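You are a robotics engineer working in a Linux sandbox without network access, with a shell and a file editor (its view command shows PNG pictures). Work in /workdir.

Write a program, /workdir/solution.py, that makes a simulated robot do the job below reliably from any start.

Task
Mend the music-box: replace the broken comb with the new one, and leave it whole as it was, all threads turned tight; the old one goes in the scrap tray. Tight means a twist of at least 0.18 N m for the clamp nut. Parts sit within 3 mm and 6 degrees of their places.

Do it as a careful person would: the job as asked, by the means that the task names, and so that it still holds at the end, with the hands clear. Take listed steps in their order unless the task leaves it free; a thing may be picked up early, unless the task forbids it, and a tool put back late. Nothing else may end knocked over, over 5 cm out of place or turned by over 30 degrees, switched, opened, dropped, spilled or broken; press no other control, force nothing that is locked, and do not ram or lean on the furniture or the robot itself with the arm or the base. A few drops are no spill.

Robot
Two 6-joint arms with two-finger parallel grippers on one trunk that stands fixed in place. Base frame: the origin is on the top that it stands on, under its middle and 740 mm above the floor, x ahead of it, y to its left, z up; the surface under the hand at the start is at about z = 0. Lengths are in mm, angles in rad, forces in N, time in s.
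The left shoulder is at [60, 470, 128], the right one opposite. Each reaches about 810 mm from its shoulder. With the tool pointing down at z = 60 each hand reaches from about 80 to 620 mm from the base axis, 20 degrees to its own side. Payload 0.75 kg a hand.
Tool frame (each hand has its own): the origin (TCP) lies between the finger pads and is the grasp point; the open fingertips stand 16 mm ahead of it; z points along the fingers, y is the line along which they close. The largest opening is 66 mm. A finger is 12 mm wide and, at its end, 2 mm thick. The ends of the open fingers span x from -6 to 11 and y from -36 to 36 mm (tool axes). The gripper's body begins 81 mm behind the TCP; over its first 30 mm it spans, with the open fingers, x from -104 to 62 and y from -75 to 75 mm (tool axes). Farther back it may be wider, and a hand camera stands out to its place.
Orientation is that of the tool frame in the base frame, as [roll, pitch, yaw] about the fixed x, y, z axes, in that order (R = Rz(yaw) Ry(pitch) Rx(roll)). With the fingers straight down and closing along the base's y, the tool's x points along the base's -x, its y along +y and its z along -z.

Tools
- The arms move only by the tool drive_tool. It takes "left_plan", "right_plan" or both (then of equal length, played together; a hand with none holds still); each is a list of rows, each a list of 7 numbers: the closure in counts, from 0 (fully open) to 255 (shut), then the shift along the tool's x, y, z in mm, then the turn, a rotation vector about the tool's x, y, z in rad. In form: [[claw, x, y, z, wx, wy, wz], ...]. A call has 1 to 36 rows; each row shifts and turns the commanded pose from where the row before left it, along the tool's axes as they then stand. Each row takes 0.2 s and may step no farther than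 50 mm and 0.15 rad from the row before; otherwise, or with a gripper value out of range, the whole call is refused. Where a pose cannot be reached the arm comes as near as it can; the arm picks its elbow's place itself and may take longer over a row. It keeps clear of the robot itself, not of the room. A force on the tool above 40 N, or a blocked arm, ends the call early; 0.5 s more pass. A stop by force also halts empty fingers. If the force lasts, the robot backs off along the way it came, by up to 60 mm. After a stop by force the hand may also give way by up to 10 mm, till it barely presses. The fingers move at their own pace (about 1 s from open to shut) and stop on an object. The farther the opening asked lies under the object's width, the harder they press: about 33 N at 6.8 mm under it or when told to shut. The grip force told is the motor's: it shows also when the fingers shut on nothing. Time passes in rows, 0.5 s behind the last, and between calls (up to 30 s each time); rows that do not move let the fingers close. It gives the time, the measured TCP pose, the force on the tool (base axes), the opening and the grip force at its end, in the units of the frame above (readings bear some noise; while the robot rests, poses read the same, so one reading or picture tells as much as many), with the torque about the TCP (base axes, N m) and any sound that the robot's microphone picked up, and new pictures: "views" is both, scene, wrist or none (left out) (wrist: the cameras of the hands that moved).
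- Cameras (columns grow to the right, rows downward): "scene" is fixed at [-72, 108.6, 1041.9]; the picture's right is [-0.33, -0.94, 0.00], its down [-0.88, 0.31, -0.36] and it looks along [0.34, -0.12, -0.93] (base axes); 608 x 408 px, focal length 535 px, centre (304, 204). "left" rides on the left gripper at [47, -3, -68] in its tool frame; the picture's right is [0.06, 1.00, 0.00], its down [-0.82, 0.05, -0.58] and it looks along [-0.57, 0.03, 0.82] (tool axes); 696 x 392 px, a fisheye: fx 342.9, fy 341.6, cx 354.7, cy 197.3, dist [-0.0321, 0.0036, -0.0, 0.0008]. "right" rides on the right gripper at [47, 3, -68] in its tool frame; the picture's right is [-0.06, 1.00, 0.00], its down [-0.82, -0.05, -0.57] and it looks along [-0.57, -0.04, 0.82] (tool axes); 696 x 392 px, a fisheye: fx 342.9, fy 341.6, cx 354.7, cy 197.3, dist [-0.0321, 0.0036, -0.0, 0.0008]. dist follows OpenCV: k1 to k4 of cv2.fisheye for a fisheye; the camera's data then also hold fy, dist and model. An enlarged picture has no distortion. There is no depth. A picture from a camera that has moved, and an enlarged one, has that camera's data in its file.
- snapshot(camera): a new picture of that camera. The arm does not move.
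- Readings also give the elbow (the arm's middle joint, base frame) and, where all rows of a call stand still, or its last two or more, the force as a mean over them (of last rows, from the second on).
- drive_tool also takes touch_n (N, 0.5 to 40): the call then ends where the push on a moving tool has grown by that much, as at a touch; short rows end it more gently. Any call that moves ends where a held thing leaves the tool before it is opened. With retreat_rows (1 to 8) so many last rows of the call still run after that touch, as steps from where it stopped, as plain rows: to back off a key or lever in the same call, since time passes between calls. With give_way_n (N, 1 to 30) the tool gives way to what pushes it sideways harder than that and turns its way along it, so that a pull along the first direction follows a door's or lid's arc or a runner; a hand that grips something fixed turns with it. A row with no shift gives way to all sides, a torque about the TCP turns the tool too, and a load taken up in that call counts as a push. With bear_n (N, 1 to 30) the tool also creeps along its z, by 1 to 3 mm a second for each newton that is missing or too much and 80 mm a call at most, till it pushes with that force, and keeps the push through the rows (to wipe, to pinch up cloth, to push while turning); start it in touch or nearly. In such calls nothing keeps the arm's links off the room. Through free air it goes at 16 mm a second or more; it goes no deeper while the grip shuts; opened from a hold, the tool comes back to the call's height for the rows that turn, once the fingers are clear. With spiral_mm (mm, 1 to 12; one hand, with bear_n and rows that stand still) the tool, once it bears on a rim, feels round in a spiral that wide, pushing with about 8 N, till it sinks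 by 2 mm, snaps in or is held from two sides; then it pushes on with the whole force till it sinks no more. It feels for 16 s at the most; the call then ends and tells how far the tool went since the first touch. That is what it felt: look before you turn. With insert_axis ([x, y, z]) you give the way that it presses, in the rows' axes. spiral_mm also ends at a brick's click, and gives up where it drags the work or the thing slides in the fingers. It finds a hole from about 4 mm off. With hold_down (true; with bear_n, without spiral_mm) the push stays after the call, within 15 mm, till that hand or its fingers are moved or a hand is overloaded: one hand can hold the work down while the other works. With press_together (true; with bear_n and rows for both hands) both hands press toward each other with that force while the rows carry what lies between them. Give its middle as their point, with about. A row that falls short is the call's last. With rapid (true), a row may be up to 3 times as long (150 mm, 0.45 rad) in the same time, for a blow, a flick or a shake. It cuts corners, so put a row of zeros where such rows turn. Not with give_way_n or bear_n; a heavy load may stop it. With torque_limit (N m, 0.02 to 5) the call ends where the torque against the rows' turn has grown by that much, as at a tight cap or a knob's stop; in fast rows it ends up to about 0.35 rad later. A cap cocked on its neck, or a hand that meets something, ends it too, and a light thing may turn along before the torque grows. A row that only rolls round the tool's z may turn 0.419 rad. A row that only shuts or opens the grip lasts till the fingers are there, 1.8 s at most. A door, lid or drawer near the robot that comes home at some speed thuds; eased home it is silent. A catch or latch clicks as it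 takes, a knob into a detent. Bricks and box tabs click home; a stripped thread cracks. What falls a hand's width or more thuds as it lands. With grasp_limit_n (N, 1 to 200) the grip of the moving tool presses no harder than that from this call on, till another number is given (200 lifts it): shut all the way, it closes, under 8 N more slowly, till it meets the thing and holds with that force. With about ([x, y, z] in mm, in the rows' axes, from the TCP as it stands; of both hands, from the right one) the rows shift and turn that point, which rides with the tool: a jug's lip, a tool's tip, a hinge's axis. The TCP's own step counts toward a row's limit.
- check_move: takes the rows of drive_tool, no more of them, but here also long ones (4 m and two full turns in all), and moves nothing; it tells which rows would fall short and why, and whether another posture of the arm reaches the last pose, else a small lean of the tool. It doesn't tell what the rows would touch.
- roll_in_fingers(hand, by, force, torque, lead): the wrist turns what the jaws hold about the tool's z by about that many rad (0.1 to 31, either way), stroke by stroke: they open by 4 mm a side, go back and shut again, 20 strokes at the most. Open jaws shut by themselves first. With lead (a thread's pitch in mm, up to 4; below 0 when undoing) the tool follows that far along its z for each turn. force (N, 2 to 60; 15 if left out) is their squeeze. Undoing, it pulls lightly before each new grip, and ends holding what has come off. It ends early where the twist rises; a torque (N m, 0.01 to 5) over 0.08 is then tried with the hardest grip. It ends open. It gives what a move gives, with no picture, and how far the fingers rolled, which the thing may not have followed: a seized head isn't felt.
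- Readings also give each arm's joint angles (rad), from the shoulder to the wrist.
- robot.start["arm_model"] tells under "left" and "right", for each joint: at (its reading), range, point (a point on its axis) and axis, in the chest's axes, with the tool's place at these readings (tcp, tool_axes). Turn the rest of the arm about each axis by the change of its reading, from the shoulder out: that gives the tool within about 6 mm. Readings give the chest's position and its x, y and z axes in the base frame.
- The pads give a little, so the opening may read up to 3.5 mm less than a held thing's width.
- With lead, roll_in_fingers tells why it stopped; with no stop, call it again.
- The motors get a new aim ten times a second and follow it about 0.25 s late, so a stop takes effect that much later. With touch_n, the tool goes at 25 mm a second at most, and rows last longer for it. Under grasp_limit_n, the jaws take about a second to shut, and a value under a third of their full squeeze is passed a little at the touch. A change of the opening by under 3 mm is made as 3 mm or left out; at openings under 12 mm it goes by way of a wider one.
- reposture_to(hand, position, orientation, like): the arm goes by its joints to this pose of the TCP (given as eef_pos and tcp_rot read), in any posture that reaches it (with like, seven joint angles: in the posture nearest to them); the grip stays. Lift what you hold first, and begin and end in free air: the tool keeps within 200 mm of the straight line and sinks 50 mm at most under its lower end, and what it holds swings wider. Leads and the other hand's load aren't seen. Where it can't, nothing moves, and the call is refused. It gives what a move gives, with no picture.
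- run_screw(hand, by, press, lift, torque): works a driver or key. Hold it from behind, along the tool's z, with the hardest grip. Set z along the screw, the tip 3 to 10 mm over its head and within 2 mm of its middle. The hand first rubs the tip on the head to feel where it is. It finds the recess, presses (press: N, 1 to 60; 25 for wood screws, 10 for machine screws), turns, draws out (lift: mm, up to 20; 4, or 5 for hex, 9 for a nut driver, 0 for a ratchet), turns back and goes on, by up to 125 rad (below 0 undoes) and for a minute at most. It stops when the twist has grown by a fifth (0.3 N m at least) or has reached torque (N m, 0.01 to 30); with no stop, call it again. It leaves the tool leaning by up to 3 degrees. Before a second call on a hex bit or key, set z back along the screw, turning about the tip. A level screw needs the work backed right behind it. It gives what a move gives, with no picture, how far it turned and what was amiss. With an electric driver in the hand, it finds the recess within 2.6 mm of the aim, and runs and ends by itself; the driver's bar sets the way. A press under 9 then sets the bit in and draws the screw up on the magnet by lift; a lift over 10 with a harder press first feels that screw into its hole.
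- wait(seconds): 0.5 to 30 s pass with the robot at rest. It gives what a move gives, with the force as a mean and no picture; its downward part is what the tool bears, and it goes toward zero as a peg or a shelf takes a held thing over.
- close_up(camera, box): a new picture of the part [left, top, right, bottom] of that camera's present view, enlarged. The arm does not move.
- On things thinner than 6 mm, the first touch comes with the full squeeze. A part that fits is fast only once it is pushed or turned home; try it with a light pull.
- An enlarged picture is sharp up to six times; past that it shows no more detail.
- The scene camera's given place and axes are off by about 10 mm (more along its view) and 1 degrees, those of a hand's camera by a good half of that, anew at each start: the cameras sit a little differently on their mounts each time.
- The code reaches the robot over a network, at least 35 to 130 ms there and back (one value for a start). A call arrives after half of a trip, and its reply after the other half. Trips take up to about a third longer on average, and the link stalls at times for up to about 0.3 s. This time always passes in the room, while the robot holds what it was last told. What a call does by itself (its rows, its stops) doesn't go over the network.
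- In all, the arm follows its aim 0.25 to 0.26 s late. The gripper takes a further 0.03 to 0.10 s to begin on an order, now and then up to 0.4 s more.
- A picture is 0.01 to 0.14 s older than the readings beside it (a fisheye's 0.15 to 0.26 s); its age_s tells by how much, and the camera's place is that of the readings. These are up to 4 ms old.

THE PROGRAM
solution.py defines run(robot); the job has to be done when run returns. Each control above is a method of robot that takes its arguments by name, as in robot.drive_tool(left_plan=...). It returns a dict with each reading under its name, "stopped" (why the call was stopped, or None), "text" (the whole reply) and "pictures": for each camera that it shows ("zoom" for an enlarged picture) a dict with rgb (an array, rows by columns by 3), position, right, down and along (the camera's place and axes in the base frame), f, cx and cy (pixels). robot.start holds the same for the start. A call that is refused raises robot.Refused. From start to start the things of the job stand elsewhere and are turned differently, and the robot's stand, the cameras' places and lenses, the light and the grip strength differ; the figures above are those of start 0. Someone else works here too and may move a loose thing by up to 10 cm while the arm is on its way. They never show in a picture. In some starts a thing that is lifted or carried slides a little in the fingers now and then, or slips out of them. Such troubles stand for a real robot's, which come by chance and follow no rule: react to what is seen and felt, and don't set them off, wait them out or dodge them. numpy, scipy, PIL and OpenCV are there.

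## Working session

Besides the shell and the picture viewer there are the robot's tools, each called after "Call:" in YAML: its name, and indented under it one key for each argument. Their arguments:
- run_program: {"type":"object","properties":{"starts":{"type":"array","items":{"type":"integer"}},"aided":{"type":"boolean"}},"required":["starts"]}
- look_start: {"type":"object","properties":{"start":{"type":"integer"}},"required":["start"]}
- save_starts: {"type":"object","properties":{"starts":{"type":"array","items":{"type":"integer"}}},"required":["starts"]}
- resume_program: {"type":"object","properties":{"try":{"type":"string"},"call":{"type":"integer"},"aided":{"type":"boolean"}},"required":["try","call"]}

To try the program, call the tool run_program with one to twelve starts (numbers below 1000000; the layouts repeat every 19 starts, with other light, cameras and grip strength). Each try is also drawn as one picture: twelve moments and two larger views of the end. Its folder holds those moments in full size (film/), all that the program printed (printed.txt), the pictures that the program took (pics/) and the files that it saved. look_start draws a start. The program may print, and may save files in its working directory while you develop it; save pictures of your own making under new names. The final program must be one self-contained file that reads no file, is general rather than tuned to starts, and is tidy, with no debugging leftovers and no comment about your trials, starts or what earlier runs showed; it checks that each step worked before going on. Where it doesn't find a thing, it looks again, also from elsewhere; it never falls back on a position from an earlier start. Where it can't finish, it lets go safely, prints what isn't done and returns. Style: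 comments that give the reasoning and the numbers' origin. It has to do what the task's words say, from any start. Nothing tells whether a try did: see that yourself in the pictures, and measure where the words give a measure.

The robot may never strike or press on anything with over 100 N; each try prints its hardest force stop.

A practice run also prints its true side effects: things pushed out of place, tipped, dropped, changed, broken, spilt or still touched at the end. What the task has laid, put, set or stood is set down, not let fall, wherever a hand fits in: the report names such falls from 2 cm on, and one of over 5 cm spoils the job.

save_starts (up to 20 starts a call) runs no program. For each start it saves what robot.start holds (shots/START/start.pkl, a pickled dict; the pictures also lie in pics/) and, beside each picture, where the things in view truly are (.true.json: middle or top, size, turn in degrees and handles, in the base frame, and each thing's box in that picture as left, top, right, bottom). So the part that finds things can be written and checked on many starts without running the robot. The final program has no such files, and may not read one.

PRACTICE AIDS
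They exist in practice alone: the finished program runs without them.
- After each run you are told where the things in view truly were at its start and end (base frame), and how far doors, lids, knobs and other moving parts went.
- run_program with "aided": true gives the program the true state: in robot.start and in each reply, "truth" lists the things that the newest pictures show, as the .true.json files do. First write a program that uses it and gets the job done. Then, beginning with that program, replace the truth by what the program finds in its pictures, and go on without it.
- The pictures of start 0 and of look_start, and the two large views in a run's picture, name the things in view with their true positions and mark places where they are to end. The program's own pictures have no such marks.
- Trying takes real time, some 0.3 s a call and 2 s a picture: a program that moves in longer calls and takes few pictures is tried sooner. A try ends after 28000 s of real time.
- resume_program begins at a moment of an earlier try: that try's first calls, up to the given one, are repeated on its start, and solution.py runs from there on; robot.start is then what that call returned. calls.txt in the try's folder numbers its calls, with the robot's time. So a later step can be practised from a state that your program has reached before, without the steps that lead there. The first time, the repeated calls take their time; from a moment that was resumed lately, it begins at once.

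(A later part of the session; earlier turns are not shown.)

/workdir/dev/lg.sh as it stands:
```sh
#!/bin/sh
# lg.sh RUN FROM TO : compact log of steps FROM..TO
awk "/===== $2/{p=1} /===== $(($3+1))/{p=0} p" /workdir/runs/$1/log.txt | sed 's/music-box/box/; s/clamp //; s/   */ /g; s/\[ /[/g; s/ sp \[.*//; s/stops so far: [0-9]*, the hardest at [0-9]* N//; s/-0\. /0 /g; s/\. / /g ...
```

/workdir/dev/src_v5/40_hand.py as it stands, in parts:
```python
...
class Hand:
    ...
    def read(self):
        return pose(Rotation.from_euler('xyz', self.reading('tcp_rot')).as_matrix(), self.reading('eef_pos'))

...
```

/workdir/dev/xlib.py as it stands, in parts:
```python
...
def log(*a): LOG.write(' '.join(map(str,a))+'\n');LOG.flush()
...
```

Call:
run_program:
  starts: [100,101,102,103,104,105,106,107,108,109]

```text
start 100: the program ran to its end; ended at 912 s after 610 calls; force stops 0; side effects: none; picture: runs/058_start100/film.png
truly, at the start (base frame, mm): musical box middle [268.0, -22.0, 40.0], turned -75.0 degrees; new comb middle [413.0, -294.0, 5.0], turned -124.0 degrees; clamp bar middle [234.0, -31.0, 56.0], turned -75.0 degrees; clamp nut middle [223.0, 9.0, 67.0], turned -75.0 degrees; clamp nut middle [245.0, -72.0, 67.0], turned -75.0 degrees; broken comb middle [254.0, -26.0, 47.0], turned -75.0 degrees; scrap tray inside top [208.0, 303.0, 4.0], turned -80.0 degrees; scrap tray middle [208.0, 303.0, 13.0], turned -80.0 degrees; leaflet middle [560.0, 23.0, 133.0], turned -100.0 degrees
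truly, at the end (base frame, mm): musical box middle [268.0, -22.0, 40.0], turned -75.0 degrees; new comb middle [254.0, -26.0, 47.0], turned -75.0 degrees; clamp bar middle [233.0, -32.0, 56.0], turned -75.0 degrees; clamp nut middle [223.0, 9.0, 67.0], turned 15.0 degrees; clamp nut middle [245.0, -72.0, 67.0], turned -73.0 degrees; broken comb middle [204.0, 310.0, 9.0], turned 99.0 degrees; scrap tray inside top [208.0, 303.0, 4.0], turned -80.0 degrees; scrap tray middle [208.0, 303.0, 13.0], turned -80.0 degrees
[8@607] DONE

start 101: the program ran to its end; ended at 949 s after 611 calls; force stops 0; side effects: none; picture: runs/058_start101/film.png
truly, at the start (base frame, mm): musical box middle [290.0, -92.0, 40.0], turned -68.0 degrees; new comb middle [386.0, -351.0, 5.0], turned 5.0 degrees; clamp bar middle [256.0, -105.0, 56.0], turned -68.0 degrees; clamp nut middle [241.0, -66.0, 67.0], turned -68.0 degrees; clamp nut middle [272.0, -145.0, 67.0], turned -68.0 degrees; broken comb middle [276.0, -98.0, 47.0], turned -68.0 degrees; scrap tray inside top [187.0, 234.0, 4.0], turned -121.0 degrees; leaflet middle [546.0, -46.0, 133.0], turned -90.0 degrees; scrap tray middle [187.0, 234.0, 13.0], turned -121.0 degrees
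truly, at the end (base frame, mm): musical box middle [288.0, -94.0, 40.0], turned -68.0 degrees; new comb middle [273.0, -99.0, 47.0], turned -68.0 degrees; clamp bar middle [253.0, -107.0, 56.0], turned -68.0 degrees; clamp nut middle [239.0, -69.0, 67.0], turned -126.0 degrees; clamp nut middle [270.0, -147.0, 67.0], turned 7.0 degrees; broken comb middle [188.0, 226.0, 9.0], turned -121.0 degrees; scrap tray inside top [187.0, 234.0, 4.0], turned -121.0 degrees; scrap tray middle [187.0, 234.0, 13.0], turned -121.0 degrees
[7@397] Trouble: the right nut has slipped out of the right hand.
[8@608] DONE

start 102: the program ran to its end; ended at 1174 s after 782 calls; force stops 0; side effects: none; picture: runs/058_start102/film.png
truly, at the start (base frame, mm): musical box middle [241.0, 16.0, 40.0], turned -115.0 degrees; new comb middle [289.0, -271.0, 5.0], turned -109.0 degrees; clamp bar middle [208.0, 32.0, 56.0], turned -115.0 degrees; clamp nut middle [226.0, 70.0, 67.0], turned -115.0 degrees; clamp nut middle [191.0, -6.0, 67.0], turned -115.0 degrees; broken comb middle [228.0, 23.0, 47.0], turned -115.0 degrees; scrap tray inside top [280.0, 338.0, 4.0], turned -96.0 degrees; leaflet middle [532.0, 56.0, 133.0], turned -99.0 degrees; scrap tray middle [280.0, 338.0, 13.0], turned -96.0 degrees
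truly, at the end (base frame, mm): musical box middle [241.0, 16.0, 40.0], turned -115.0 degrees; new comb middle [228.0, 22.0, 47.0], turned -115.0 degrees; clamp bar middle [208.0, 31.0, 56.0], turned -115.0 degrees; clamp nut middle [226.0, 70.0, 67.0], turned -85.0 degrees; clamp nut middle [190.0, -6.0, 67.0], turned -173.0 degrees; broken comb middle [280.0, 348.0, 9.0], turned 84.0 degrees; scrap tray inside top [280.0, 338.0, 4.0], turned -96.0 degrees; scrap tray middle [280.0, 338.0, 13.0], turned -96.0 degrees
[5@323] Trouble: the new comb has slipped out of the right hand.
[5@361] Trouble: the new comb does not show between the fingers.
[5@378] Trouble: the new comb is not where it was.
[5@428] Trouble: the jaws shut to 29.0 mm on the new comb.
[8@779] DONE

start 103: the program ran to its end; ended at 1040 s after 648 calls; force stops 0; side effects: none; picture: runs/058_start103/film.png
truly, at the start (base frame, mm): musical box middle [263.0, -7.0, 40.0], turned -95.0 degrees; new comb middle [190.0, -283.0, 5.0], turned -45.0 degrees; clamp bar middle [227.0, -4.0, 56.0], turned -95.0 degrees; clamp nut middle [231.0, 38.0, 67.0], turned -95.0 degrees; clamp nut middle [224.0, -45.0, 67.0], turned -95.0 degrees; broken comb middle [249.0, -5.0, 47.0], turned -95.0 degrees; scrap tray inside top [318.0, 322.0, 4.0], turned -65.0 degrees; scrap tray middle [318.0, 322.0, 13.0], turned -65.0 degrees; leaflet middle [547.0, -36.0, 133.0], turned -90.0 degrees
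truly, at the end (base frame, mm): musical box middle [262.0, -5.0, 40.0], turned -95.0 degrees; new comb middle [247.0, -4.0, 47.0], turned -95.0 degrees; clamp bar middle [226.0, -2.0, 56.0], turned -94.0 degrees; clamp nut middle [230.0, 40.0, 67.0], turned -50.0 degrees; clamp nut middle [223.0, -44.0, 67.0], turned -142.0 degrees; broken comb middle [330.0, 317.0, 9.0], turned -65.0 degrees; scrap tray inside top [319.0, 323.0, 4.0], turned -65.0 degrees; scrap tray middle [319.0, 323.0, 13.0], turned -65.0 degrees
[8@645] DONE

start 104: the program ran to its end; ended at 926 s after 592 calls; force stops 0; side effects: none; picture: runs/058_start104/film.png
truly, at the start (base frame, mm): musical box middle [278.0, -50.0, 40.0], turned -50.0 degrees; new comb middle [224.0, -317.0, 5.0], turned -101.0 degrees; clamp bar middle [251.0, -73.0, 56.0], turned -50.0 degrees; clamp nut middle [224.0, -41.0, 67.0], turned -50.0 degrees; clamp nut middle [278.0, -106.0, 67.0], turned -50.0 degrees; broken comb middle [267.0, -60.0, 47.0], turned -50.0 degrees; scrap tray inside top [229.0, 266.0, 4.0], turned -80.0 degrees; leaflet middle [621.0, 65.0, 133.0], turned -89.0 degrees; scrap tray middle [229.0, 266.0, 13.0], turned -80.0 degrees
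truly, at the end (base frame, mm): musical box middle [277.0, -52.0, 40.0], turned -50.0 degrees; new comb middle [266.0, -62.0, 47.0], turned -50.0 degrees; clamp bar middle [249.0, -76.0, 56.0], turned -50.0 degrees; clamp nut middle [223.0, -43.0, 67.0], turned -77.0 degrees; clamp nut middle [276.0, -108.0, 67.0], turned -36.0 degrees; broken comb middle [239.0, 258.0, 9.0], turned -79.0 degrees; scrap tray inside top [228.0, 266.0, 4.0], turned -79.0 degrees; scrap tray middle [228.0, 266.0, 13.0], turned -79.0 degrees
[8@589] DONE

start 105: the program ran to its end; ended at 1844 s after 1213 calls; force stops 0; side effects: none; picture: runs/058_start105/film.png
truly, at the start (base frame, mm): musical box middle [287.0, -21.0, 40.0], turned -110.0 degrees; new comb middle [212.0, -338.0, 5.0], turned -74.0 degrees; clamp bar middle [253.0, -9.0, 56.0], turned -110.0 degrees; clamp nut middle [267.0, 31.0, 67.0], turned -110.0 degrees; clamp nut middle [239.0, -48.0, 67.0], turned -110.0 degrees; broken comb middle [273.0, -16.0, 47.0], turned -110.0 degrees; scrap tray inside top [318.0, 316.0, 4.0], turned -97.0 degrees; leaflet middle [565.0, 27.0, 133.0], turned -96.0 degrees; scrap tray middle [318.0, 316.0, 13.0], turned -97.0 degrees
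truly, at the end (base frame, mm): musical box middle [287.0, -22.0, 40.0], turned -110.0 degrees; new comb middle [272.0, -17.0, 47.0], turned -110.0 degrees; clamp bar middle [253.0, -10.0, 56.0], turned -110.0 degrees; clamp nut middle [267.0, 30.0, 67.0], turned -21.0 degrees; clamp nut middle [239.0, -49.0, 67.0], turned 164.0 degrees; broken comb middle [327.0, 308.0, 9.0], turned -97.0 degrees; scrap tray inside top [318.0, 316.0, 4.0], turned -97.0 degrees; scrap tray middle [318.0, 316.0, 13.0], turned -97.0 degrees
[4@271] Trouble: the broken comb has slipped out of the left hand.
[6@493] Trouble: the clamp bar is not where it was.
[6@529] Trouble: the clamp bar is not where it was.
[6@602] Trouble: the clamp bar is nowhere to be seen.
[6@676] Trouble: the clamp bar is nowhere to be seen.
[6@754] Trouble: the jaws shut to 0.0 mm on the clamp bar.
[6@776] Trouble: the clamp bar is not where it was.
[7@999] Trouble: the right nut does not catch on its thread.
[8@1210] DONE

start 106: the program ran to its end; ended at 1093 s after 751 calls; force stops 0; side effects: none; picture: runs/058_start106/film.png
truly, at the start (base frame, mm): musical box middle [293.0, 14.0, 40.0], turned -46.0 degrees; new comb middle [232.0, -317.0, 5.0], turned 130.0 degrees; clamp bar middle [267.0, -11.0, 56.0], turned -46.0 degrees; clamp nut middle [238.0, 19.0, 67.0], turned -46.0 degrees; clamp nut middle [296.0, -42.0, 67.0], turned -46.0 degrees; broken comb middle [283.0, 3.0, 47.0], turned -46.0 degrees; scrap tray inside top [243.0, 359.0, 4.0], turned -117.0 degrees; leaflet middle [573.0, 35.0, 133.0], turned -88.0 degrees; scrap tray middle [243.0, 359.0, 13.0], turned -117.0 degrees
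truly, at the end (base frame, mm): musical box middle [293.0, 23.0, 40.0], turned -49.0 degrees; new comb middle [282.0, 13.0, 47.0], turned -49.0 degrees; clamp bar middle [266.0, 0.0, 56.0], turned -49.0 degrees; clamp nut middle [238.0, 31.0, 67.0], turned 100.0 degrees; clamp nut middle [293.0, -32.0, 67.0], turned -109.0 degrees; broken comb middle [245.0, 368.0, 9.0], turned 63.0 degrees; scrap tray inside top [243.0, 359.0, 4.0], turned -117.0 degrees; scrap tray middle [243.0, 359.0, 13.0], turned -117.0 degrees
[4@252] Trouble: the broken comb is not square in the fingers.
[4@293] Trouble: the broken comb has slipped out of the left hand.
[8@748] DONE

start 107: the program ran to its end; ended at 1027 s after 662 calls; force stops 0; side effects: none; picture: runs/058_start107/film.png
truly, at the start (base frame, mm): musical box middle [213.0, -53.0, 40.0], turned -124.0 degrees; new comb middle [338.0, -339.0, 5.0], turned -47.0 degrees; clamp bar middle [183.0, -33.0, 56.0], turned -124.0 degrees; clamp nut middle [206.0, 2.0, 67.0], turned -124.0 degrees; clamp nut middle [159.0, -68.0, 67.0], turned -124.0 degrees; broken comb middle [200.0, -45.0, 47.0], turned -124.0 degrees; scrap tray inside top [354.0, 283.0, 4.0], turned -86.0 degrees; scrap tray middle [354.0, 283.0, 13.0], turned -86.0 degrees; leaflet middle [616.0, 15.0, 133.0], turned -97.0 degrees
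truly, at the end (base frame, mm): musical box middle [213.0, -55.0, 40.0], turned -124.0 degrees; new comb middle [200.0, -47.0, 47.0], turned -124.0 degrees; clamp bar middle [183.0, -35.0, 56.0], turned -123.0 degrees; clamp nut middle [206.0, 0.0, 67.0], turned -45.0 degrees; clamp nut middle [159.0, -69.0, 67.0], turned 175.0 degrees; broken comb middle [345.0, 292.0, 9.0], turned 94.0 degrees; scrap tray inside top [354.0, 283.0, 4.0], turned -86.0 degrees; scrap tray middle [354.0, 283.0, 13.0], turned -86.0 degrees
[4@251] Trouble: the broken comb is not square in the fingers.
[8@659] DONE

start 108: the program ran to its end; ended at 1139 s after 760 calls; force stops 0; side effects: none; picture: runs/058_start108/film.png
truly, at the start (base frame, mm): musical box middle [230.0, -31.0, 40.0], turned -130.0 degrees; new comb middle [440.0, -271.0, 5.0], turned -174.0 degrees; clamp bar middle [203.0, -8.0, 56.0], turned -130.0 degrees; clamp nut middle [230.0, 24.0, 67.0], turned -130.0 degrees; clamp nut middle [175.0, -40.0, 67.0], turned -130.0 degrees; broken comb middle [219.0, -22.0, 47.0], turned -130.0 degrees; scrap tray inside top [263.0, 297.0, 4.0], turned -121.0 degrees; scrap tray middle [263.0, 297.0, 13.0], turned -121.0 degrees; leaflet middle [618.0, 72.0, 133.0], turned -93.0 degrees
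truly, at the end (base frame, mm): musical box middle [229.0, -32.0, 40.0], turned -130.0 degrees; new comb middle [219.0, -23.0, 47.0], turned -130.0 degrees; clamp bar middle [202.0, -9.0, 56.0], turned -130.0 degrees; clamp nut middle [229.0, 23.0, 67.0], turned -88.0 degrees; clamp nut middle [175.0, -42.0, 67.0], turned 145.0 degrees; broken comb middle [274.0, 302.0, 9.0], turned -121.0 degrees; scrap tray inside top [263.0, 297.0, 4.0], turned -121.0 degrees; scrap tray middle [263.0, 297.0, 13.0], turned -121.0 degrees
[4@280] Trouble: the jaws shut to 25.7 mm on the broken comb.
[4@310] Trouble: the broken comb is not square in the fingers.
[4@337] Trouble: the jaws shut to 25.7 mm on the broken comb.
[8@757] DONE

start 109: the program ran to its end; ended at 867 s after 563 calls; force stops 0; side effects: none; picture: runs/058_start109/film.png
truly, at the start (base frame, mm): musical box middle [215.0, -108.0, 40.0], turned -67.0 degrees; new comb middle [298.0, -423.0, 5.0], turned 10.0 degrees; clamp bar middle [182.0, -122.0, 56.0], turned -67.0 degrees; clamp nut middle [166.0, -83.0, 67.0], turned -67.0 degrees; clamp nut middle [198.0, -161.0, 67.0], turned -67.0 degrees; broken comb middle [202.0, -114.0, 47.0], turned -67.0 degrees; scrap tray inside top [222.0, 241.0, 4.0], turned -83.0 degrees; scrap tray middle [222.0, 241.0, 13.0], turned -83.0 degrees; leaflet middle [522.0, -82.0, 133.0], turned -88.0 degrees
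truly, at the end (base frame, mm): musical box middle [214.0, -109.0, 40.0], turned -66.0 degrees; new comb middle [201.0, -114.0, 47.0], turned -67.0 degrees; clamp bar middle [181.0, -123.0, 56.0], turned -67.0 degrees; clamp nut middle [164.0, -85.0, 67.0], turned -118.0 degrees; clamp nut middle [198.0, -162.0, 67.0], turned -114.0 degrees; broken comb middle [229.0, 235.0, 9.0], turned -82.0 degrees; scrap tray inside top [222.0, 241.0, 4.0], turned -83.0 degrees; scrap tray middle [222.0, 241.0, 13.0], turned -83.0 degrees; leaflet middle [522.0, -82.0, 133.0], turned -88.0 degrees
[8@560] DONE
```

```bash
cd /workdir && rm -rf dev/src_v6 && cp -r src dev/src_v6 && python - <<'P'
import re,glob,numpy as np
num=lambda s:np.array([float(x) for x in re.findall(r'-?\d+\.?\d*',s)])
for f in sorted(glob.glob('runs/058_*/log.txt')):
    L=open(f).read().split('\n');out=[];cur=[];k=0
    for l in L:
        if l.startswith('====='): k=int(l.split()[1])
        if l.startswith(('  let go','  gone')):
            cur.append(num(l.split('[')[1].split(']')[0]))
            if l.startswith('  gone'):
                if k in(5,6) and 'nut' not in l: out.append(f"{k}: y="+','.join(f'{c[1]:.1f}' for c in cur)+' x='+','.join(f'{c[0]:.0f}' for c in cur))
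                cur=[]
    print(f.split('/')[1][9:],' | '.join(out))
P
sh dev/lg.sh 058_start105 6 6 | head -70
```

```text
100 5: y=0.1,-0.0,0.7,-1.0 x=-2,1,2,-1 | 6: y=-0.4,0.3,1.3,1.0 x=-1,0,1,0
101 5: y=-0.1,-0.1,0.5,-3.8 x=-2,-1,1,-2 | 6: y=2.3,1.3,-0.3,0.1 x=-7,-2,0,2
102 5: y=-3.0,-2.9,0.3,-1.1 x=-2,-2,-3,-24 | 5: y=0.2,0.5,-0.4,-0.9 x=-2,-2,1,-0 | 6: y=2.0,0.2,-0.0,-0.7 x=-0,1,0,-0
103 5: y=0.1,0.1,0.9,0.1 x=-2,-2,3,1 | 6: y=-4.4,-4.9,-2.4,1.3 x=-1,-0,2,2
104 5: y=-0.4,-0.7,0.3,-0.7 x=-3,-1,1,1 | 6: y=0.1,1.0,0.4,0.3 x=0,1,-0,0
105 5: y=0.0,-2.2,-0.2,-0.3 x=-3,-2,-0,1 | 5: y=-0.1,-0.0,-0.1,0.4 x=-3,1,1,2 | 6: y=0.1,-1.4,-0.6,-0.8 x=0,1,0,-2 | 6: y=0.1,0.1,0.5,-1.8 x=0,0,-1,3 | 6: y=-0.1,-0.8,-0.1,0.8 x=0,1,0,-2 | 6: y=0.1,-0.4,-1.3,0.6 x=-0,0,1,-1
106 5: y=-0.6,-0.1,1.0,3.8 x=-2,-2,1,2 | 6: y=-0.6,0.1,0.7,-0.3 x=-0,0,0,-0
107 5: y=1.0,-1.5,-1.2,1.1 x=0,2,1,-0 | 6: y=0.7,-1.5,-0.3,0.4 x=-0,1,0,-1
108 5: y=0.1,-1.4,1.2,0.3 x=-2,2,-1,1 | 6: y=-0.4,0.1,-0.2,-0.4 x=0,-0,0,0
109 5: y=0.1,-0.2,0.3,-0.6 x=-2,-2,-0,1 | 6: y=-0.0,1.1,0.8,0.4 x=1,0,0,0
===== 6 put back the bar
 #88 t=651 see l bar 0.88 n=116 d [0.3 -0.2 2.8 -0.2 -0.7 -1.2] tcp [-25.9 -0.5 154.7]
 #89 t=654 see l bar 0.79 n=105 d [0.1 0.9 0.7 0.1 0.9 0.6] tcp [-24.6 3.2 63.3]
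 #90 t=658 see l bar 0.79 n=105 d [0.2 0.2 0.5 0.1 0.6 0.3] tcp [-27 0.3 33.4]
 down bar [0.49 0.62 -1.59 -0.37 0.65 -0.4 ] F [0.9 0.1 17.8] T [0.63 0.45 0.07] z 19.6
 #91 t=664 held l bar 0.77 n=92 [1.6 -0.2 -1.4 -0.1 0.9 0.3] gap 21.3
 #92 t=667 held l bar 0.75 n=90 [1.6 -0.3 -1.4 -0.1 0.9 0.3] gap 21.3
 #93 t=672 held l bar 0.74 n=88 [1.5 -0.4 -0.9 -0.3 0.9 0.3] gap 21.3
 #93 t=672 see l box 0.29 n=73 d [-9.6 -11.3 3 0.7 -0.3 -0.4] tcp [-130 -48.1 125 ]
 #94 t=676 held l bar 0.64 n=78 [0.2 0.5 -0.8 1.9 -2.8 0 ] gap 21.3
 #94 t=676 see l box 0.68 n=65 d [13.5 -10.5 -16.3 -0.5 1.3 -3.7] tcp [-11.9 -8.4 186.2]
 #95 t=680 held l bar 0.75 n=89 [1.7 0.2 0.2 1.5 -4.2 0 ] gap 21.3
 #95 t=680 see l box 0.42 n=27 d [4.6 -0.3 1.8 -0.3 -1 0.4] tcp [-21.5 -35.9 115.9]
 holes bar [5.64 -0.45 46.56 5.59 -1.19 44 ] F [8.3 -16.7 -0.7] T [0.4 0.01 -0.05] z 115.9
 #96 t=685 held l bar 0.73 n=86 [1.8 0.2 0 1.9 -4.1 -0.1] gap 21.3
 #96 t=685 see l box 0.42 n=32 d [0.2 -0.6 0.8 0.3 -0.1 0.3] tcp [-27.3 -34.4 99.2]
 holes bar [0.84 1.62 28.88 0.81 2.4 30.7 ] F [2.9 -4.8 1.4] T [0.35 0.1 0.01] z 99.2
 #97 t=690 held l bar 0.64 n=77 [1.7 0.2 0.2 1.5 -4.3 -0.1] gap 21.3
 #97 t=690 see l box 0.43 n=32 d [0.2 -0.2 0.2 0.1 -0.1 -0.1] tcp [-25.8 -36 96.6]
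 holes bar [2.06 -0.12 26.72 2.06 -0.03 27.36] F [2.1 -1.7 2.6] T [0.3 0.18 0 ] z 96.6
 #98 t=694 held l bar 0.65 n=78 [1.7 0.2 0.3 1.6 -4.5 -0.1] gap 21.3
 #98 t=694 see l box 0.56 n=38 d [0 -0.7 0.4 0 0 0.1] tcp [-28.7 -36.6 90.4]
 holes bar [-1.06 -0.77 20.78 -1.06 -0.86 20.26] F [-0.5 1.9 1.3] T [0.17 -0.09 0 ] z 90.4
 #99 t=699 held l bar 0.66 n=79 [1.7 0.3 0.3 2.2 -4.4 -0.1] gap 21.3
 #99 t=699 see l box 0.53 n=38 d [0 0.1 0.2 0.1 -0.1 0 ] tcp [-27.8 -36.2 90.5]
 holes bar [-0.08 -0.42 20.79 -0.09 -0.1 20.72] F [0.3 -2.2 2.8] T [0.3 0.03 -0.03] z 90.5
 [471 drive_tool] stopped in row 22 (left hand): TOUCH; CP now lies on the row's line, as far along as the tool got
 [472 drive_tool] stopped in row 2 (left hand): TOUCH; CP now lies on the row's line, as far along as the tool got
 #100 t=707 held l bar 0.73 n=86 [1.5 0.2 1 1.3 -4.7 -0.4] gap 21.3
 #100 t=707 see l box 0.45 n=34 d [1.2 -0.3 0.7 0.1 0 0 ] tcp [-25.7 -35.5 74.5]
 holes bar [1.76 0.31 5.56 1.76 0.13 5.6 ] F [2.3 -7 1.2] T [0.02 -0.01 0.04] z 74.5
 let go bar [0.23 0.05 0.08] F [3.6 -6.4 1.5] T [-0.04 -0.03 0.03] z 74.4
 let go bar [1.48 -1.35 -0.19] F [0.9 -1 -5.3] T [-0.32 -0.14 0 ] z 74.6
 let go bar [0.21 -0.62 -3.22] F [-0.8 2.1 -6.3] T [-0.28 -0.25 0.03] z 77.7
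 gone bar [-1.71 -0.8 -30.35] F [0.4 -0.6 -7.2] T [-0.29 -0.18 0.01] z 104.9
 #101 t=715 see l box 0.43 n=143 d [-1.3 1.2 0.1 -0.5 0.6 -0.2] tcp [-27.7 -33.8 105.6]
 #101 t=715 part l bar 0.30 n=37 [-0.1 -1 3.6 2.9 1.8 -0.4]
 #102 t=718 see l box 0.71 n=342 d [-31.9 -0.8 9 1.1 -2.3 0.1] tcp [-57.2 -37.9 221.7]
 #102 t=718 part l bar 0.09 n=15 [0 -0.4 8.6 2 -0.6 0.4]
 #103 t=722 see l box 0.77 n=505 d [2.6 -2.4 0.3 -0.3 -0.1 0.2] tcp [-88.4 -56.3 193.9]
 #103 t=722 part l bar 0.24 n=31 [-0.1 -0.9 -6.1 3.5 1 0 ]
 #104 t=725 see l box 0.67 n=244 d [-1.6 6.6 2.6 0.4 0.7 -0.5] tcp [3.4 -38.4 211.5]
 #104 t=725 part l bar 0.28 n=28 [0.1 -0.7 17.2 3.6 -0.8 -0.1]
 #105 t=728 see l box 0.68 n=168 d [4.7 2.5 0 -1.1 -0.4 0.3] tcp [0 -100.7 190.3]
 #105 t=728 part l bar 0.17 n=19 [-0.2 -0.3 -6.4 0.3 -0.1 0 ]
!!!! Trouble: the bar is not where it was.
 #106 t=732 see l box 0.79 n=322 d [-4.6 -3.6 -3.2 0.4 -0.2 0.1] tcp [-33.4 -39.7 204 ]
 #106 fallen l bar | 0.58 p0 [324 -31 82.] h-103 t9 | 0.58 p0 [325 -31 81.] h76 t10 | 0.54 p0 [329 -10 84.] h-103 t10
 #107 t=737 see l box 0.84 n=378 d [-4.1 -2 1.3 0.1 0.2 -0.4] tcp [-48.7 20 194.1]
 #107 fallen l bar | 0.57 p0 [334 -33 90.] h-104 t8 | 0.55 p0 [334 -33 90.] h-104 t8 | 0.55 p0 [334 -33 90.] h76 t8
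 #108 t=741 see l box 0.82 n=524 d [6.8 -4.8 -1.2 0.2 -0.2 0.7] tcp [-93.6 -61.1 190.4]
 #108 fallen l bar | 0.51 p0 [259 -7 61.] h75 t7 | 0.50 p0 [259 -7 61.] h-105 t7 | 0.48 p0 [259 -6 69.] h75 t4
 #109 t=746 see l box 0.80 n=335 d [-3 4.6 0.5 0 -0.1 -0.2] tcp [-37.6 -37.5 184.6]
 #109 fallen l bar | 0.55 p0 [237 9 51.] h-105 t3 | 0.55 p0 [238 9 52.] h75 t4 | 0.54 p0 [237 11 50.] h75 t2
 #110 t=750 see l box 0.82 n=274 d [0 3.3 0.4 0.1 0.1 -0.3] tcp [5.1 -41.1 197 ]
 #110 fallen l bar | 0.47 p0 [319 -51 76.] h79 t16 | 0.44 p0 [320 -51 75.] h-101 t15
 #111 t=755 see l box 0.81 n=354 d [-3.4 -2.9 0.8 -0.4 0.1 -0.1] tcp [-38.7 15.8 186.9]
 #111 fallen l bar | 0.63 p0 [332 -34 89.] h76 t8 | 0.63 p0 [332 -34 89.] h-104 t8 | 0.63 p0 [332 -34 89.] h76 t9
 #112 t=767 see r box 0.66 n=199 d [11.5 9.6 -0.8 0.5 -0.3 3.3] tcp [28.3 51.1 198.3]
 #112 t=767 part r bar 0.25 n=38 [-7.6 75.3 37.1 3.9 8 -1.4]
 #113 t=771 see r box 0.67 n=179 d [-0.6 -0.6 1.3 -0.3 0 0.1] tcp [16.9 44.7 197.6]
 #113 t=771 part r bar 0.26 n=38 [-1.3 77.2 33.2 3.8 4.3 0.3]
 #114 t=774 see r box 0.74 n=187 d [0.7 -2.1 -0.8 0.6 0 0 ] tcp [-17.5 16.5 198.8]
 #114 t=774 part r bar 0.28 n=30 [-5.8 72.9 34.1 4.2 6.4 1.8]
 #115 t=777 see r box 0.64 n=295 d [-1 0.3 2.9 0.3 0.3 0 ] tcp [77.7 68 196.5]
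 #115 t=777 part r bar 0.28 n=40 [-8.6 79.4 38.4 2.1 7.2 -1 ]
 #116 t=780 see r box 0.75 n=304 d [1.7 2.5 -3.7 -0.5 -0.2 0 ] tcp [42.1 -21.3 201.4]
 #116 t=780 part r bar 0.22 n=22 [5 67.9 33.6 4.7 8.7 -1 ]
!!!! Trouble: the bar is not where it was.
 #117 t=785 see r box 0.77 n=265 d [-0.8 -2 1.7 0.2 0.2 0.1] tcp [15.5 45.7 202.4]
```

```bash
cd /workdir && python dev/mont.py 2 1 $(ls runs/058_start105/pics/*_{left,right}.png | sort | sed -n '94,97p') ; ls runs/058_start105/pics/*.png | sed -n '92,100p'; ls dev/*.py | tr '\n' ' '; cat src/30_models.py
```

```text
runs/058_start105/pics/301_left.png
runs/058_start105/pics/304_left.png
runs/058_start105/pics/308_left.png
runs/058_start105/pics/311_left.png
runs/058_start105/pics/319_left.png
runs/058_start105/pics/322_left.png
runs/058_start105/pics/326_left.png
runs/058_start105/pics/329_left.png
runs/058_start105/pics/332_left.png
dev/an3.py dev/an4.py dev/ba.py dev/ba2.py dev/box0.py dev/box1.py dev/box2.py dev/box3.py dev/cb.py dev/cb_make.py dev/cbv.py dev/col.py dev/crop.py dev/down.py dev/dv.py dev/e1.py dev/e2.py dev/e3.py dev/e4.py dev/e5.py dev/e6.py dev/e7.py dev/ed.py dev/fb.py dev/fb_make.py dev/fbv.py dev/fing.py dev/first.py dev/first2.py dev/hov.py dev/kin.py dev/lib0.py dev/mc.py dev/mont.py dev/nb.py dev/nb2.py dev/nb3.py dev/nb4.py dev/nest.py dev/plan.py dev/plan2.py dev/raised.py dev/rates.py dev/rg.py dev/spring.py dev/thr.py dev/touch.py dev/vis0.py dev/why.py dev/x1.py dev/x10.py dev/x11.py dev/x12.py dev/x15.py dev/x16.py dev/x17.py dev/x18.py dev/x19.py dev/x2.py dev/x20.py dev/x21.py dev/x22.py dev/x23.py dev/x24.py dev/x25.py dev/x26.py dev/x27.py dev/x3.py dev/x4.py dev/x5.py dev/x6.py dev/x7.py dev/x8.py dev/x9.py dev/xlib.py 

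# ---------------------------------------------------------------- shapes
# Sizes were measured in enlarged pictures. Each thing's frame has its origin under its middle and x along its length.
# On the box, y points from the studs to the cylinder. A block is (x0, x1, y0, y1, z0, z1).

WOOD = (-149.3, 149.3, -79.3, 79.3, 0.4, 21.2)
PLATE = (-134.3, 134.3, -67.0, 67.0, 22.0, 26.2)
BED = (-61.8, 61.8, -48.9, -22.3, 26.2, 42.0)
WORKS = [(-116, 73, 17, 64, 27, 70), (-126, 120, 31, 53, 27, 62), (88, 126, 32, 52, 62, 82)]
STUDS = [(-45.0, -39.0, -39.0, -33.0, 42.0, 68.0), (39.0, 45.0, -39.0, -33.0, 42.0, 68.0)]
SCREW_X, SCREW_Y, SCREW_TOP = 125.8, 58.1, 29.0
STUD_X, STUD_Y, STUD_TOP, STUD_RADIUS, STUD_TIP = 42.0, -36.0, 68.0, 3.0, 2.0
HOLE_RADIUS, COMB_HOLE_Y = 3.55, -21.0
TRAY, TRAY_FLOOR, TRAY_WALL = (-90.0, 90.0, -65.0, 65.0, 0.0, 25.0), 4.0, 6.0
BAR, BAR_ON_EDGE = (-60.0, 60.0, -11.0, 11.0, 0.0, 7.8), (-60.0, 60.0, -3.9, 3.9, 0.0, 22.0)
NUT_RADIUS, NUT_HEIGHT, NUT_HOLE = 13.05, 14.0, 3.16
HUB_RADIUS, HUB_HEIGHT = 7.0, 5.0
COMB_BACK = (-59.9, 59.9, -33.75, -8.0, 0.0, 10.0)
COMB_TEETH = (-58.15, 58.15, -12.0, 34.75, 7.0, 9.45)

# Where the parts belong on the box.
COMB_SEAT = shift(0, -15, 42)
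BAR_SEAT = shift(0, STUD_Y, 52)
NUT_SEATS = {end: shift(end * STUD_X, STUD_Y, 60) for end in (-1, 1)}
# The nuts wait on the bare plate beside the bed, out of the fingers' way.
NUT_RESTS = {end: shift(end * 96, STUD_Y, PLATE[5]) for end in (-1, 1)}

# A finger's outline as its camera sees it, from the front of its root round the tip to the back of its root.
# Tool frame, y counted from the finger's inner face.
FINGER = np.array([[15.3, 18.1, -20], [8.4, 1.45, 16], [8.4, -0.1, 16], [-1.5, -0.1, 16], [-14.2, 3.4, -18]])
TIP = 16.0
# The gripper's body meets the table when the hand slants by 48 degrees one way or 60 the other. A quarter turn
# from this slant stays 8 degrees short of both.
SLANT = math.radians(39)


def finger_corners(gap, sign):
    return (FINGER + [0, gap / 2, 0]) * [1, sign, 1]


def finger_edges(gap):
    edges = Edges()
    for sign in (-1, 1):
        a, b, c, d, e = finger_corners(gap, sign)
        edges += line(a, b, [1, sign, 0], LIGHTER, 3) + line(b, c, [1, 0, 1], LIGHTER)
        edges += line(c, d, [0, -sign, 0], LIGHTER, 1.7) + line(d, e, [0, -sign, 0], LIGHTER, 2)
    return edges


def shrunk(block, by):
    return np.array(block) + np.tile([by, -by], 3)


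class Thing:
    """A rigid thing. It stands on the table, or its holder (the box, the tray, a hand) carries it.

    edges(eye) gives its edges as seen from a point in its own frame. Its blocks hide edges behind them; its bulk is
    what a hand has to keep clear of.
    """

    blocks = ()
    # How far it may have been turned since a hand last saw it, and the steps in which that is searched (degrees).
    swing, stride = 40, 5
    postures = (0,)

    def __init__(self, name):
        self.name, self.bulk, self.posture = name, self.blocks, 0
        self.holder, self.local, self.seen_by, self.lost_by = None, None, None, None

    def lie(self, posture):
        self.posture = posture

    def has_its_colour(self, view, place):
        """A large thing is known well enough by its edges."""
        return True

    @property
    def known(self):
        return self.local is not None and not self.lost_by and (not isinstance(self.holder, Thing) or self.holder.known)

    @property
    def place(self):
        return self.local if self.holder is None else self.holder.place @ self.local

    @place.setter
    def place(self, place):
        self.local = place if self.holder is None else inverse(self.holder.place) @ place

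    def headings(self):
        """The headings at which it has to be looked for."""
        swing = self.swing if self.seen_by or not self.swing else 180
        return heading_of(self.place) + np.radians(range(-swing, swing + 1, self.stride))

    def give(self, holder, local=None):
        """Passes it to another holder, where it is or at that holder's given spot."""
        place = self.place if local is None else None
        self.holder, self.local = holder, local
        if local is None:
            self.place = place


class Box(Thing):
    blocks = [BED, *WORKS]

    def __init__(self):
        super().__init__('music-box')
        self.bulk = [*self.blocks, WOOD, PLATE, *STUDS]

    def edges(self, eye):
        edges = outline(WOOD, eye, LIGHTER, 6, rounding=3.7) + outline(PLATE, eye, LESS_YELLOW, 6) + outline(BED, eye, WARMER, weight=0.6)
        for end in (-1, 1):
            edges += ring(end * SCREW_X, -SCREW_Y, SCREW_TOP, 1.6, LIGHTER, 8) + ring(end * SCREW_X, SCREW_Y, SCREW_TOP, 1.6, LIGHTER, 8)
            edges += upright(end * STUD_X, STUD_Y, BED[5] + 1, STUD_TOP - 1.5, STUD_RADIUS, eye, ANY)
            edges += ring(end * STUD_X, STUD_Y, STUD_TOP, STUD_TIP, ANY, 8)
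        return edges


class Tray(Thing):
    def __init__(self):
        super().__init__('scrap tray')
        x0, x1, y0, y1, _, top = TRAY
        self.bulk = [(x0, x1, y0, y1, 0, TRAY_FLOOR), *[(x, x + TRAY_WALL, y0, y1, 0, top) for x in (x0, x1 - TRAY_WALL)],
                     *[(x0, x1, y, y + TRAY_WALL, 0, top) for y in (y0, y1 - TRAY_WALL)]]

    def edges(self, eye):
        return outline(TRAY, eye, LESS_RED, 6, rounding=1.0)


class Part(Thing):
    """A thing that gets picked up.

    grips are poses of the TCP in its frame, width is what the jaws read on it, and play is how far it may settle in
    them: along and about its own axes, at the fingertips. slide is how much farther it may go if it slips.
    """

    swing = 180
    slide = (3, 3, 3, 0.05, 0.1, 0.05)
    # The score that a close look has to reach after a fall.
    convincing = 0.6
    # How far the pictures may be wrong about its height over the box.
    seen_within = 4.5

    def __init__(self, name, seat, grips, width, play):
        super().__init__(name)
        self.seat, self.grips, self.width, self.play = seat, grips, width, np.array(play)
        self.as_gripped, self.failed = None, []

    def holds(self):
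        """All the grips by which it can be got out of a tight spot."""
        return self.grips

    def misses(self, hand, grip):
        """How often that hand and grip have failed since it was last picked up."""
        return sum(other is hand and np.allclose(tried, grip) for other, tried in self.failed)

    def width_at(self, grip):
        return self.width

    def tool_at(self, grip):
        return self.place @ grip

    @property
    def held(self):
        return self.holder is not None and not isinstance(self.holder, Thing)

    @property
    def raised(self):
        """How far over its seat it is, while the box holds it."""
        return self.local[2, 3] - self.seat[2, 3]

    @property
    def on_studs(self):
        return (isinstance(self.holder, Box) and self.posture == 0
                and np.linalg.norm((self.local - self.seat)[:2, 3]) < 3 and self.local[2, 3] < STUD_TOP + 3)

    @property
    def seated(self):
        """Whether it is right down at both studs, as far as that can be seen."""
        return self.on_studs and self.raised + STUD_X * abs(self.local[2, 0]) < self.seen_within and abs(self.local[2, 1]) < 0.08

    def holes(self, y, z):
        """With the studs in them they make no clear edges."""
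        return Edges() if self.on_studs else sum((ring(end * STUD_X, y, z, HOLE_RADIUS, ANY if self.held else LIGHTER, 14) for end in (-1, 1)), Edges())


def end_grip(end, x, y, z, lean=0.0):
    """The fingers across a long part near one end, with the camera outward, so that it looks along the part."""
    return downward([end * x, y, z], 0 if end > 0 else math.pi) @ twist([0, 0, 0, 0, lean, 0])


class Comb(Part):
    """At 68 mm a comb is too wide for the jaws. But its back stands out 2 mm beyond the teeth at each end, and there it
    can be pinched, with one finger's slanting flank right up against the teeth's plate."""

    blocks = [COMB_BACK, COMB_TEETH]
    # Its colour bears a fit out, and its teeth may be hidden under the cylinder.
    convincing = 0.5

    def __init__(self, name, shade, kind):
        grips = [end_grip(end, 62.7, COMB_HOLE_Y, TIP + 1.0, 0.04) for end in (-1, 1)]
        super().__init__(name, COMB_SEAT, grips, 24.5, [1.5, 1.5, 0.7, 0.06, 0.06, 0.05])
        self.shade, self.kind = shade, kind

    def has_its_colour(self, view, place):
        return view.shade(place, lattice((54, 8, 0), (6, 4, 1)) + [0, COMB_HOLE_Y, COMB_BACK[5]]) == self.shade

    def edges(self, eye):
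        """The rim of its top. Its sides mirror what lies around them, so they make no edges."""
        (_, length, rear, step, _, top), (_, span, _, front, _, teeth) = self.blocks
        kind = self.kind | (REDDER if self.lost_by or isinstance(self.holder, Tray) else 0)
        edges = line([1 - length, rear, top], [length - 1, rear, top], [0, -1, 0], kind, 3)
        edges += line([1 - span, front, teeth], [span - 1, front, teeth], [0, 1, 0], kind, 5)
        for end in (-1, 1):
            edges += line([end * length, rear + 1, top], [end * length, step - 1, top], [end, 0, 0], kind, 2)
            edges += line([end * span, step + 1, teeth], [end * span, front - 1, teeth], [end, 0, 0], kind, 4)
        return edges + self.holes(COMB_HOLE_Y, top)


class Bar(Part):
    """It is the same on both faces. After a fall it may stand on its edge, which is posture 1."""

    postures = (0, 1)

    def __init__(self):
        grips = [end_grip(end, 26, 0, TIP + 2.0) for end in (-1, 1)]
        super().__init__('clamp bar', BAR_SEAT, grips, 21.4, [1.0, 1.5, 1.0, 0.04, 0.02, 0.03])
        self.lie(0)

    def lie(self, posture):
        self.posture = posture
        self.blocks = self.bulk = [BAR_ON_EDGE if posture else BAR]

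    def has_its_colour(self, view, place):
        """In the glare of the lamp it is as white as steel."""
        return view.shade(place, lattice((54, 2, 0), (6, 2, 1)) + [0, 0, self.blocks[0][5]]) in ('brass', 'steel')

    def holds(self):
        return self.grips if self.on_studs else [end_grip(end, x, 0, TIP + 2.0) for x in (26, 0, 48) for end in (-1, 1)]

    def edges(self, eye):
        if self.posture:
            # Only its short ends tell it from the box's long edges, so they count for more.
            edges = outline(BAR_ON_EDGE, eye, LESS_YELLOW, 2)
            edges.weight += 4 * np.abs(edges.along[:, 1])
            return edges
        return outline(BAR, eye, LESS_YELLOW | REDDER | DARKER, 3, top=True) + self.holes(0, BAR[5])


class Nut(Part):
    """A knurled disc on a hub. It is taken with the camera behind the box, from where the box shows best.

    After a fall it may stand on its rim or lie on its face. These postures are one and two quarter turns about its
    frame's x. The frame itself stays level, under the disc's middle.
    """

    # Its tilt cannot be told from its rim.
    slide = (3, 3, 3, 0, 0, 0)
    postures, stride, seen_within = (0, 1, 2), 12, 2.0
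    # For each posture: the height of the disc's middle, and of the fingertips round it.
    middles, tips = (9.5, 12.6, 4.5), (4.5, 8.0, 2.5)
    across = 23.9

    def __init__(self, end):
        super().__init__('left nut' if end < 0 else 'right nut', NUT_SEATS[end], [], 0, [2.0, 1.5, 2.5, 0.015, 0.015, 0.01])
        self.rest = NUT_RESTS[end]
        self.lie(0)

    def lie(self, posture):
        self.posture, self.swing, self.width = posture, 180 * (posture == 1), self.across
        self.shape = twist([0, 0, self.middles[posture], -posture * math.pi / 2, 0, 0]) @ shift(z=-self.middles[0])
        self.blocks = self.bulk = [(-11, 11, -9, 5, 0, 2 * self.middles[1]) if posture == 1 else (-11, 11, -11, 11, 0, NUT_HEIGHT)]
        self.grips = [self.grip_at(-math.pi / 2)]

    def grip_at(self, heading):
        return downward([0, 0, TIP + self.tips[self.posture]], heading)

    def holds(self):
        if self.posture == 1:
            return [self.grip_at(end * math.pi / 2) for end in (-1, 1)] + [shift(y=-2) @ self.grip_at(heading) for heading in (0, math.pi)]
        # One that leans is taken by the two sides that are level.
        grips = [self.grip_at(heading) for heading in np.radians(range(-90, 270, 15))]
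        return [grip for grip in grips if abs((self.place @ grip)[2, 1]) < 0.12]

    def width_at(self, grip):
        """Across its faces the pads meet the hub, or the disc alone."""
        return 11.0 if self.posture == 1 and abs(grip[1, 1]) > 0.7 else self.across

    def tool_at(self, grip):
        """The fingers do not follow its lean."""
        middle = apply(self.place, [0, 0, self.middles[self.posture]])
        return shift(*middle) @ pose(levelling(self.place)) @ shift(*-middle) @ self.place @ grip

    def has_its_colour(self, view, place):
        """On the picture's scale of warmth, steel reads under 0.7, and brass and the tray read from 1.2 to 5."""
        within = np.concatenate([ring(0, 0, z, radius, ANY).points for z in (7, 12) for radius in (6, 10)])
        return np.percentile(view.sample(view.layers, view.seen(place @ self.shape, within))[:, 2], 25) < 1

    def turning_grip(self):
        """A slanting grip that keeps the fingertips 2 mm off the table, before and after a quarter turn."""
        x, z = (4.0, 12.5) if self.posture == 1 else (0.0, 14.0)
        return downward([0, 0, self.middles[self.posture]], -math.pi / 2) @ twist([0, 0, 0, 0, SLANT, 0]) @ shift(-x, 0, -z)

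    def edges(self, eye):
        """Its knurled rim is a rougher edge than its hole, and its wall mirrors what it stands on."""
        eye = apply(inverse(self.shape), eye)
        edges = Edges()
        for z, up, radius in ((NUT_HEIGHT, 1, NUT_RADIUS), (HUB_HEIGHT, -1, NUT_RADIUS), (0, -1, HUB_RADIUS)):
            rim = ring(0, 0, z, radius, WARMER if self.on_studs else ANY, int(7.7 * radius), 0.3)
            if (eye[2] - z) * up > 0:
                edges += rim
            elif self.posture == 1:
                edges += rim[((eye - rim.points) * rim.out).sum(1) > 0]
        if self.posture == 1:
            edges += upright(0, 0, HUB_HEIGHT, NUT_HEIGHT, NUT_RADIUS, eye, ANY, 1.0)
        if abs(eye[2] - NUT_HEIGHT / 2) > 0.4 * np.linalg.norm(eye[:2]):
            edges += ring(0, 0, NUT_HEIGHT * (eye[2] > 0), NUT_HOLE, LIGHTER | COOLER, 18)
        # The disc hides the hub from above, and the hub hides part of the disc from below.
        z, radius = (HUB_HEIGHT, NUT_RADIUS) if eye[2] > HUB_HEIGHT else (0, HUB_RADIUS)
        way = (z - edges.points[:, 2:]) / (eye[2] - edges.points[:, 2:])
        crossing = edges.points + way * (eye - edges.points)
        return edges[(way[:, 0] < 1e-6) | (np.linalg.norm(crossing[:, :2], axis=1) > radius)].moved(self.shape)


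def model_of(thing, things):
    """A thing's edges with those of the parts on it, less what it and its neighbours hide."""
    root = thing.holder if isinstance(thing.holder, Thing) else thing
    family = [(other, np.eye(4) if other is thing else other.local if other.holder is thing else inverse(thing.place) @ other.place)
              for other in things if other is thing or root in (other, other.holder) and not other.lost_by]

    def model(eye):
        edges = thing.edges(eye)
        for part, place in family:
            if part.holder is thing:
                # Parts have play on their studs, so they count for less.
                edges += part.edges(apply(inverse(place), eye)).moved(place, 0.4)
        hidden = np.zeros(len(edges), bool)
        for part, place in family:
            if not (part is thing and isinstance(thing, Nut)):
                back = inverse(place)
                hidden |= behind(apply(back, edges.points), apply(back, eye), [shrunk(block, 0.8) for block in part.blocks])
        return edges[~hidden]
    return model
```

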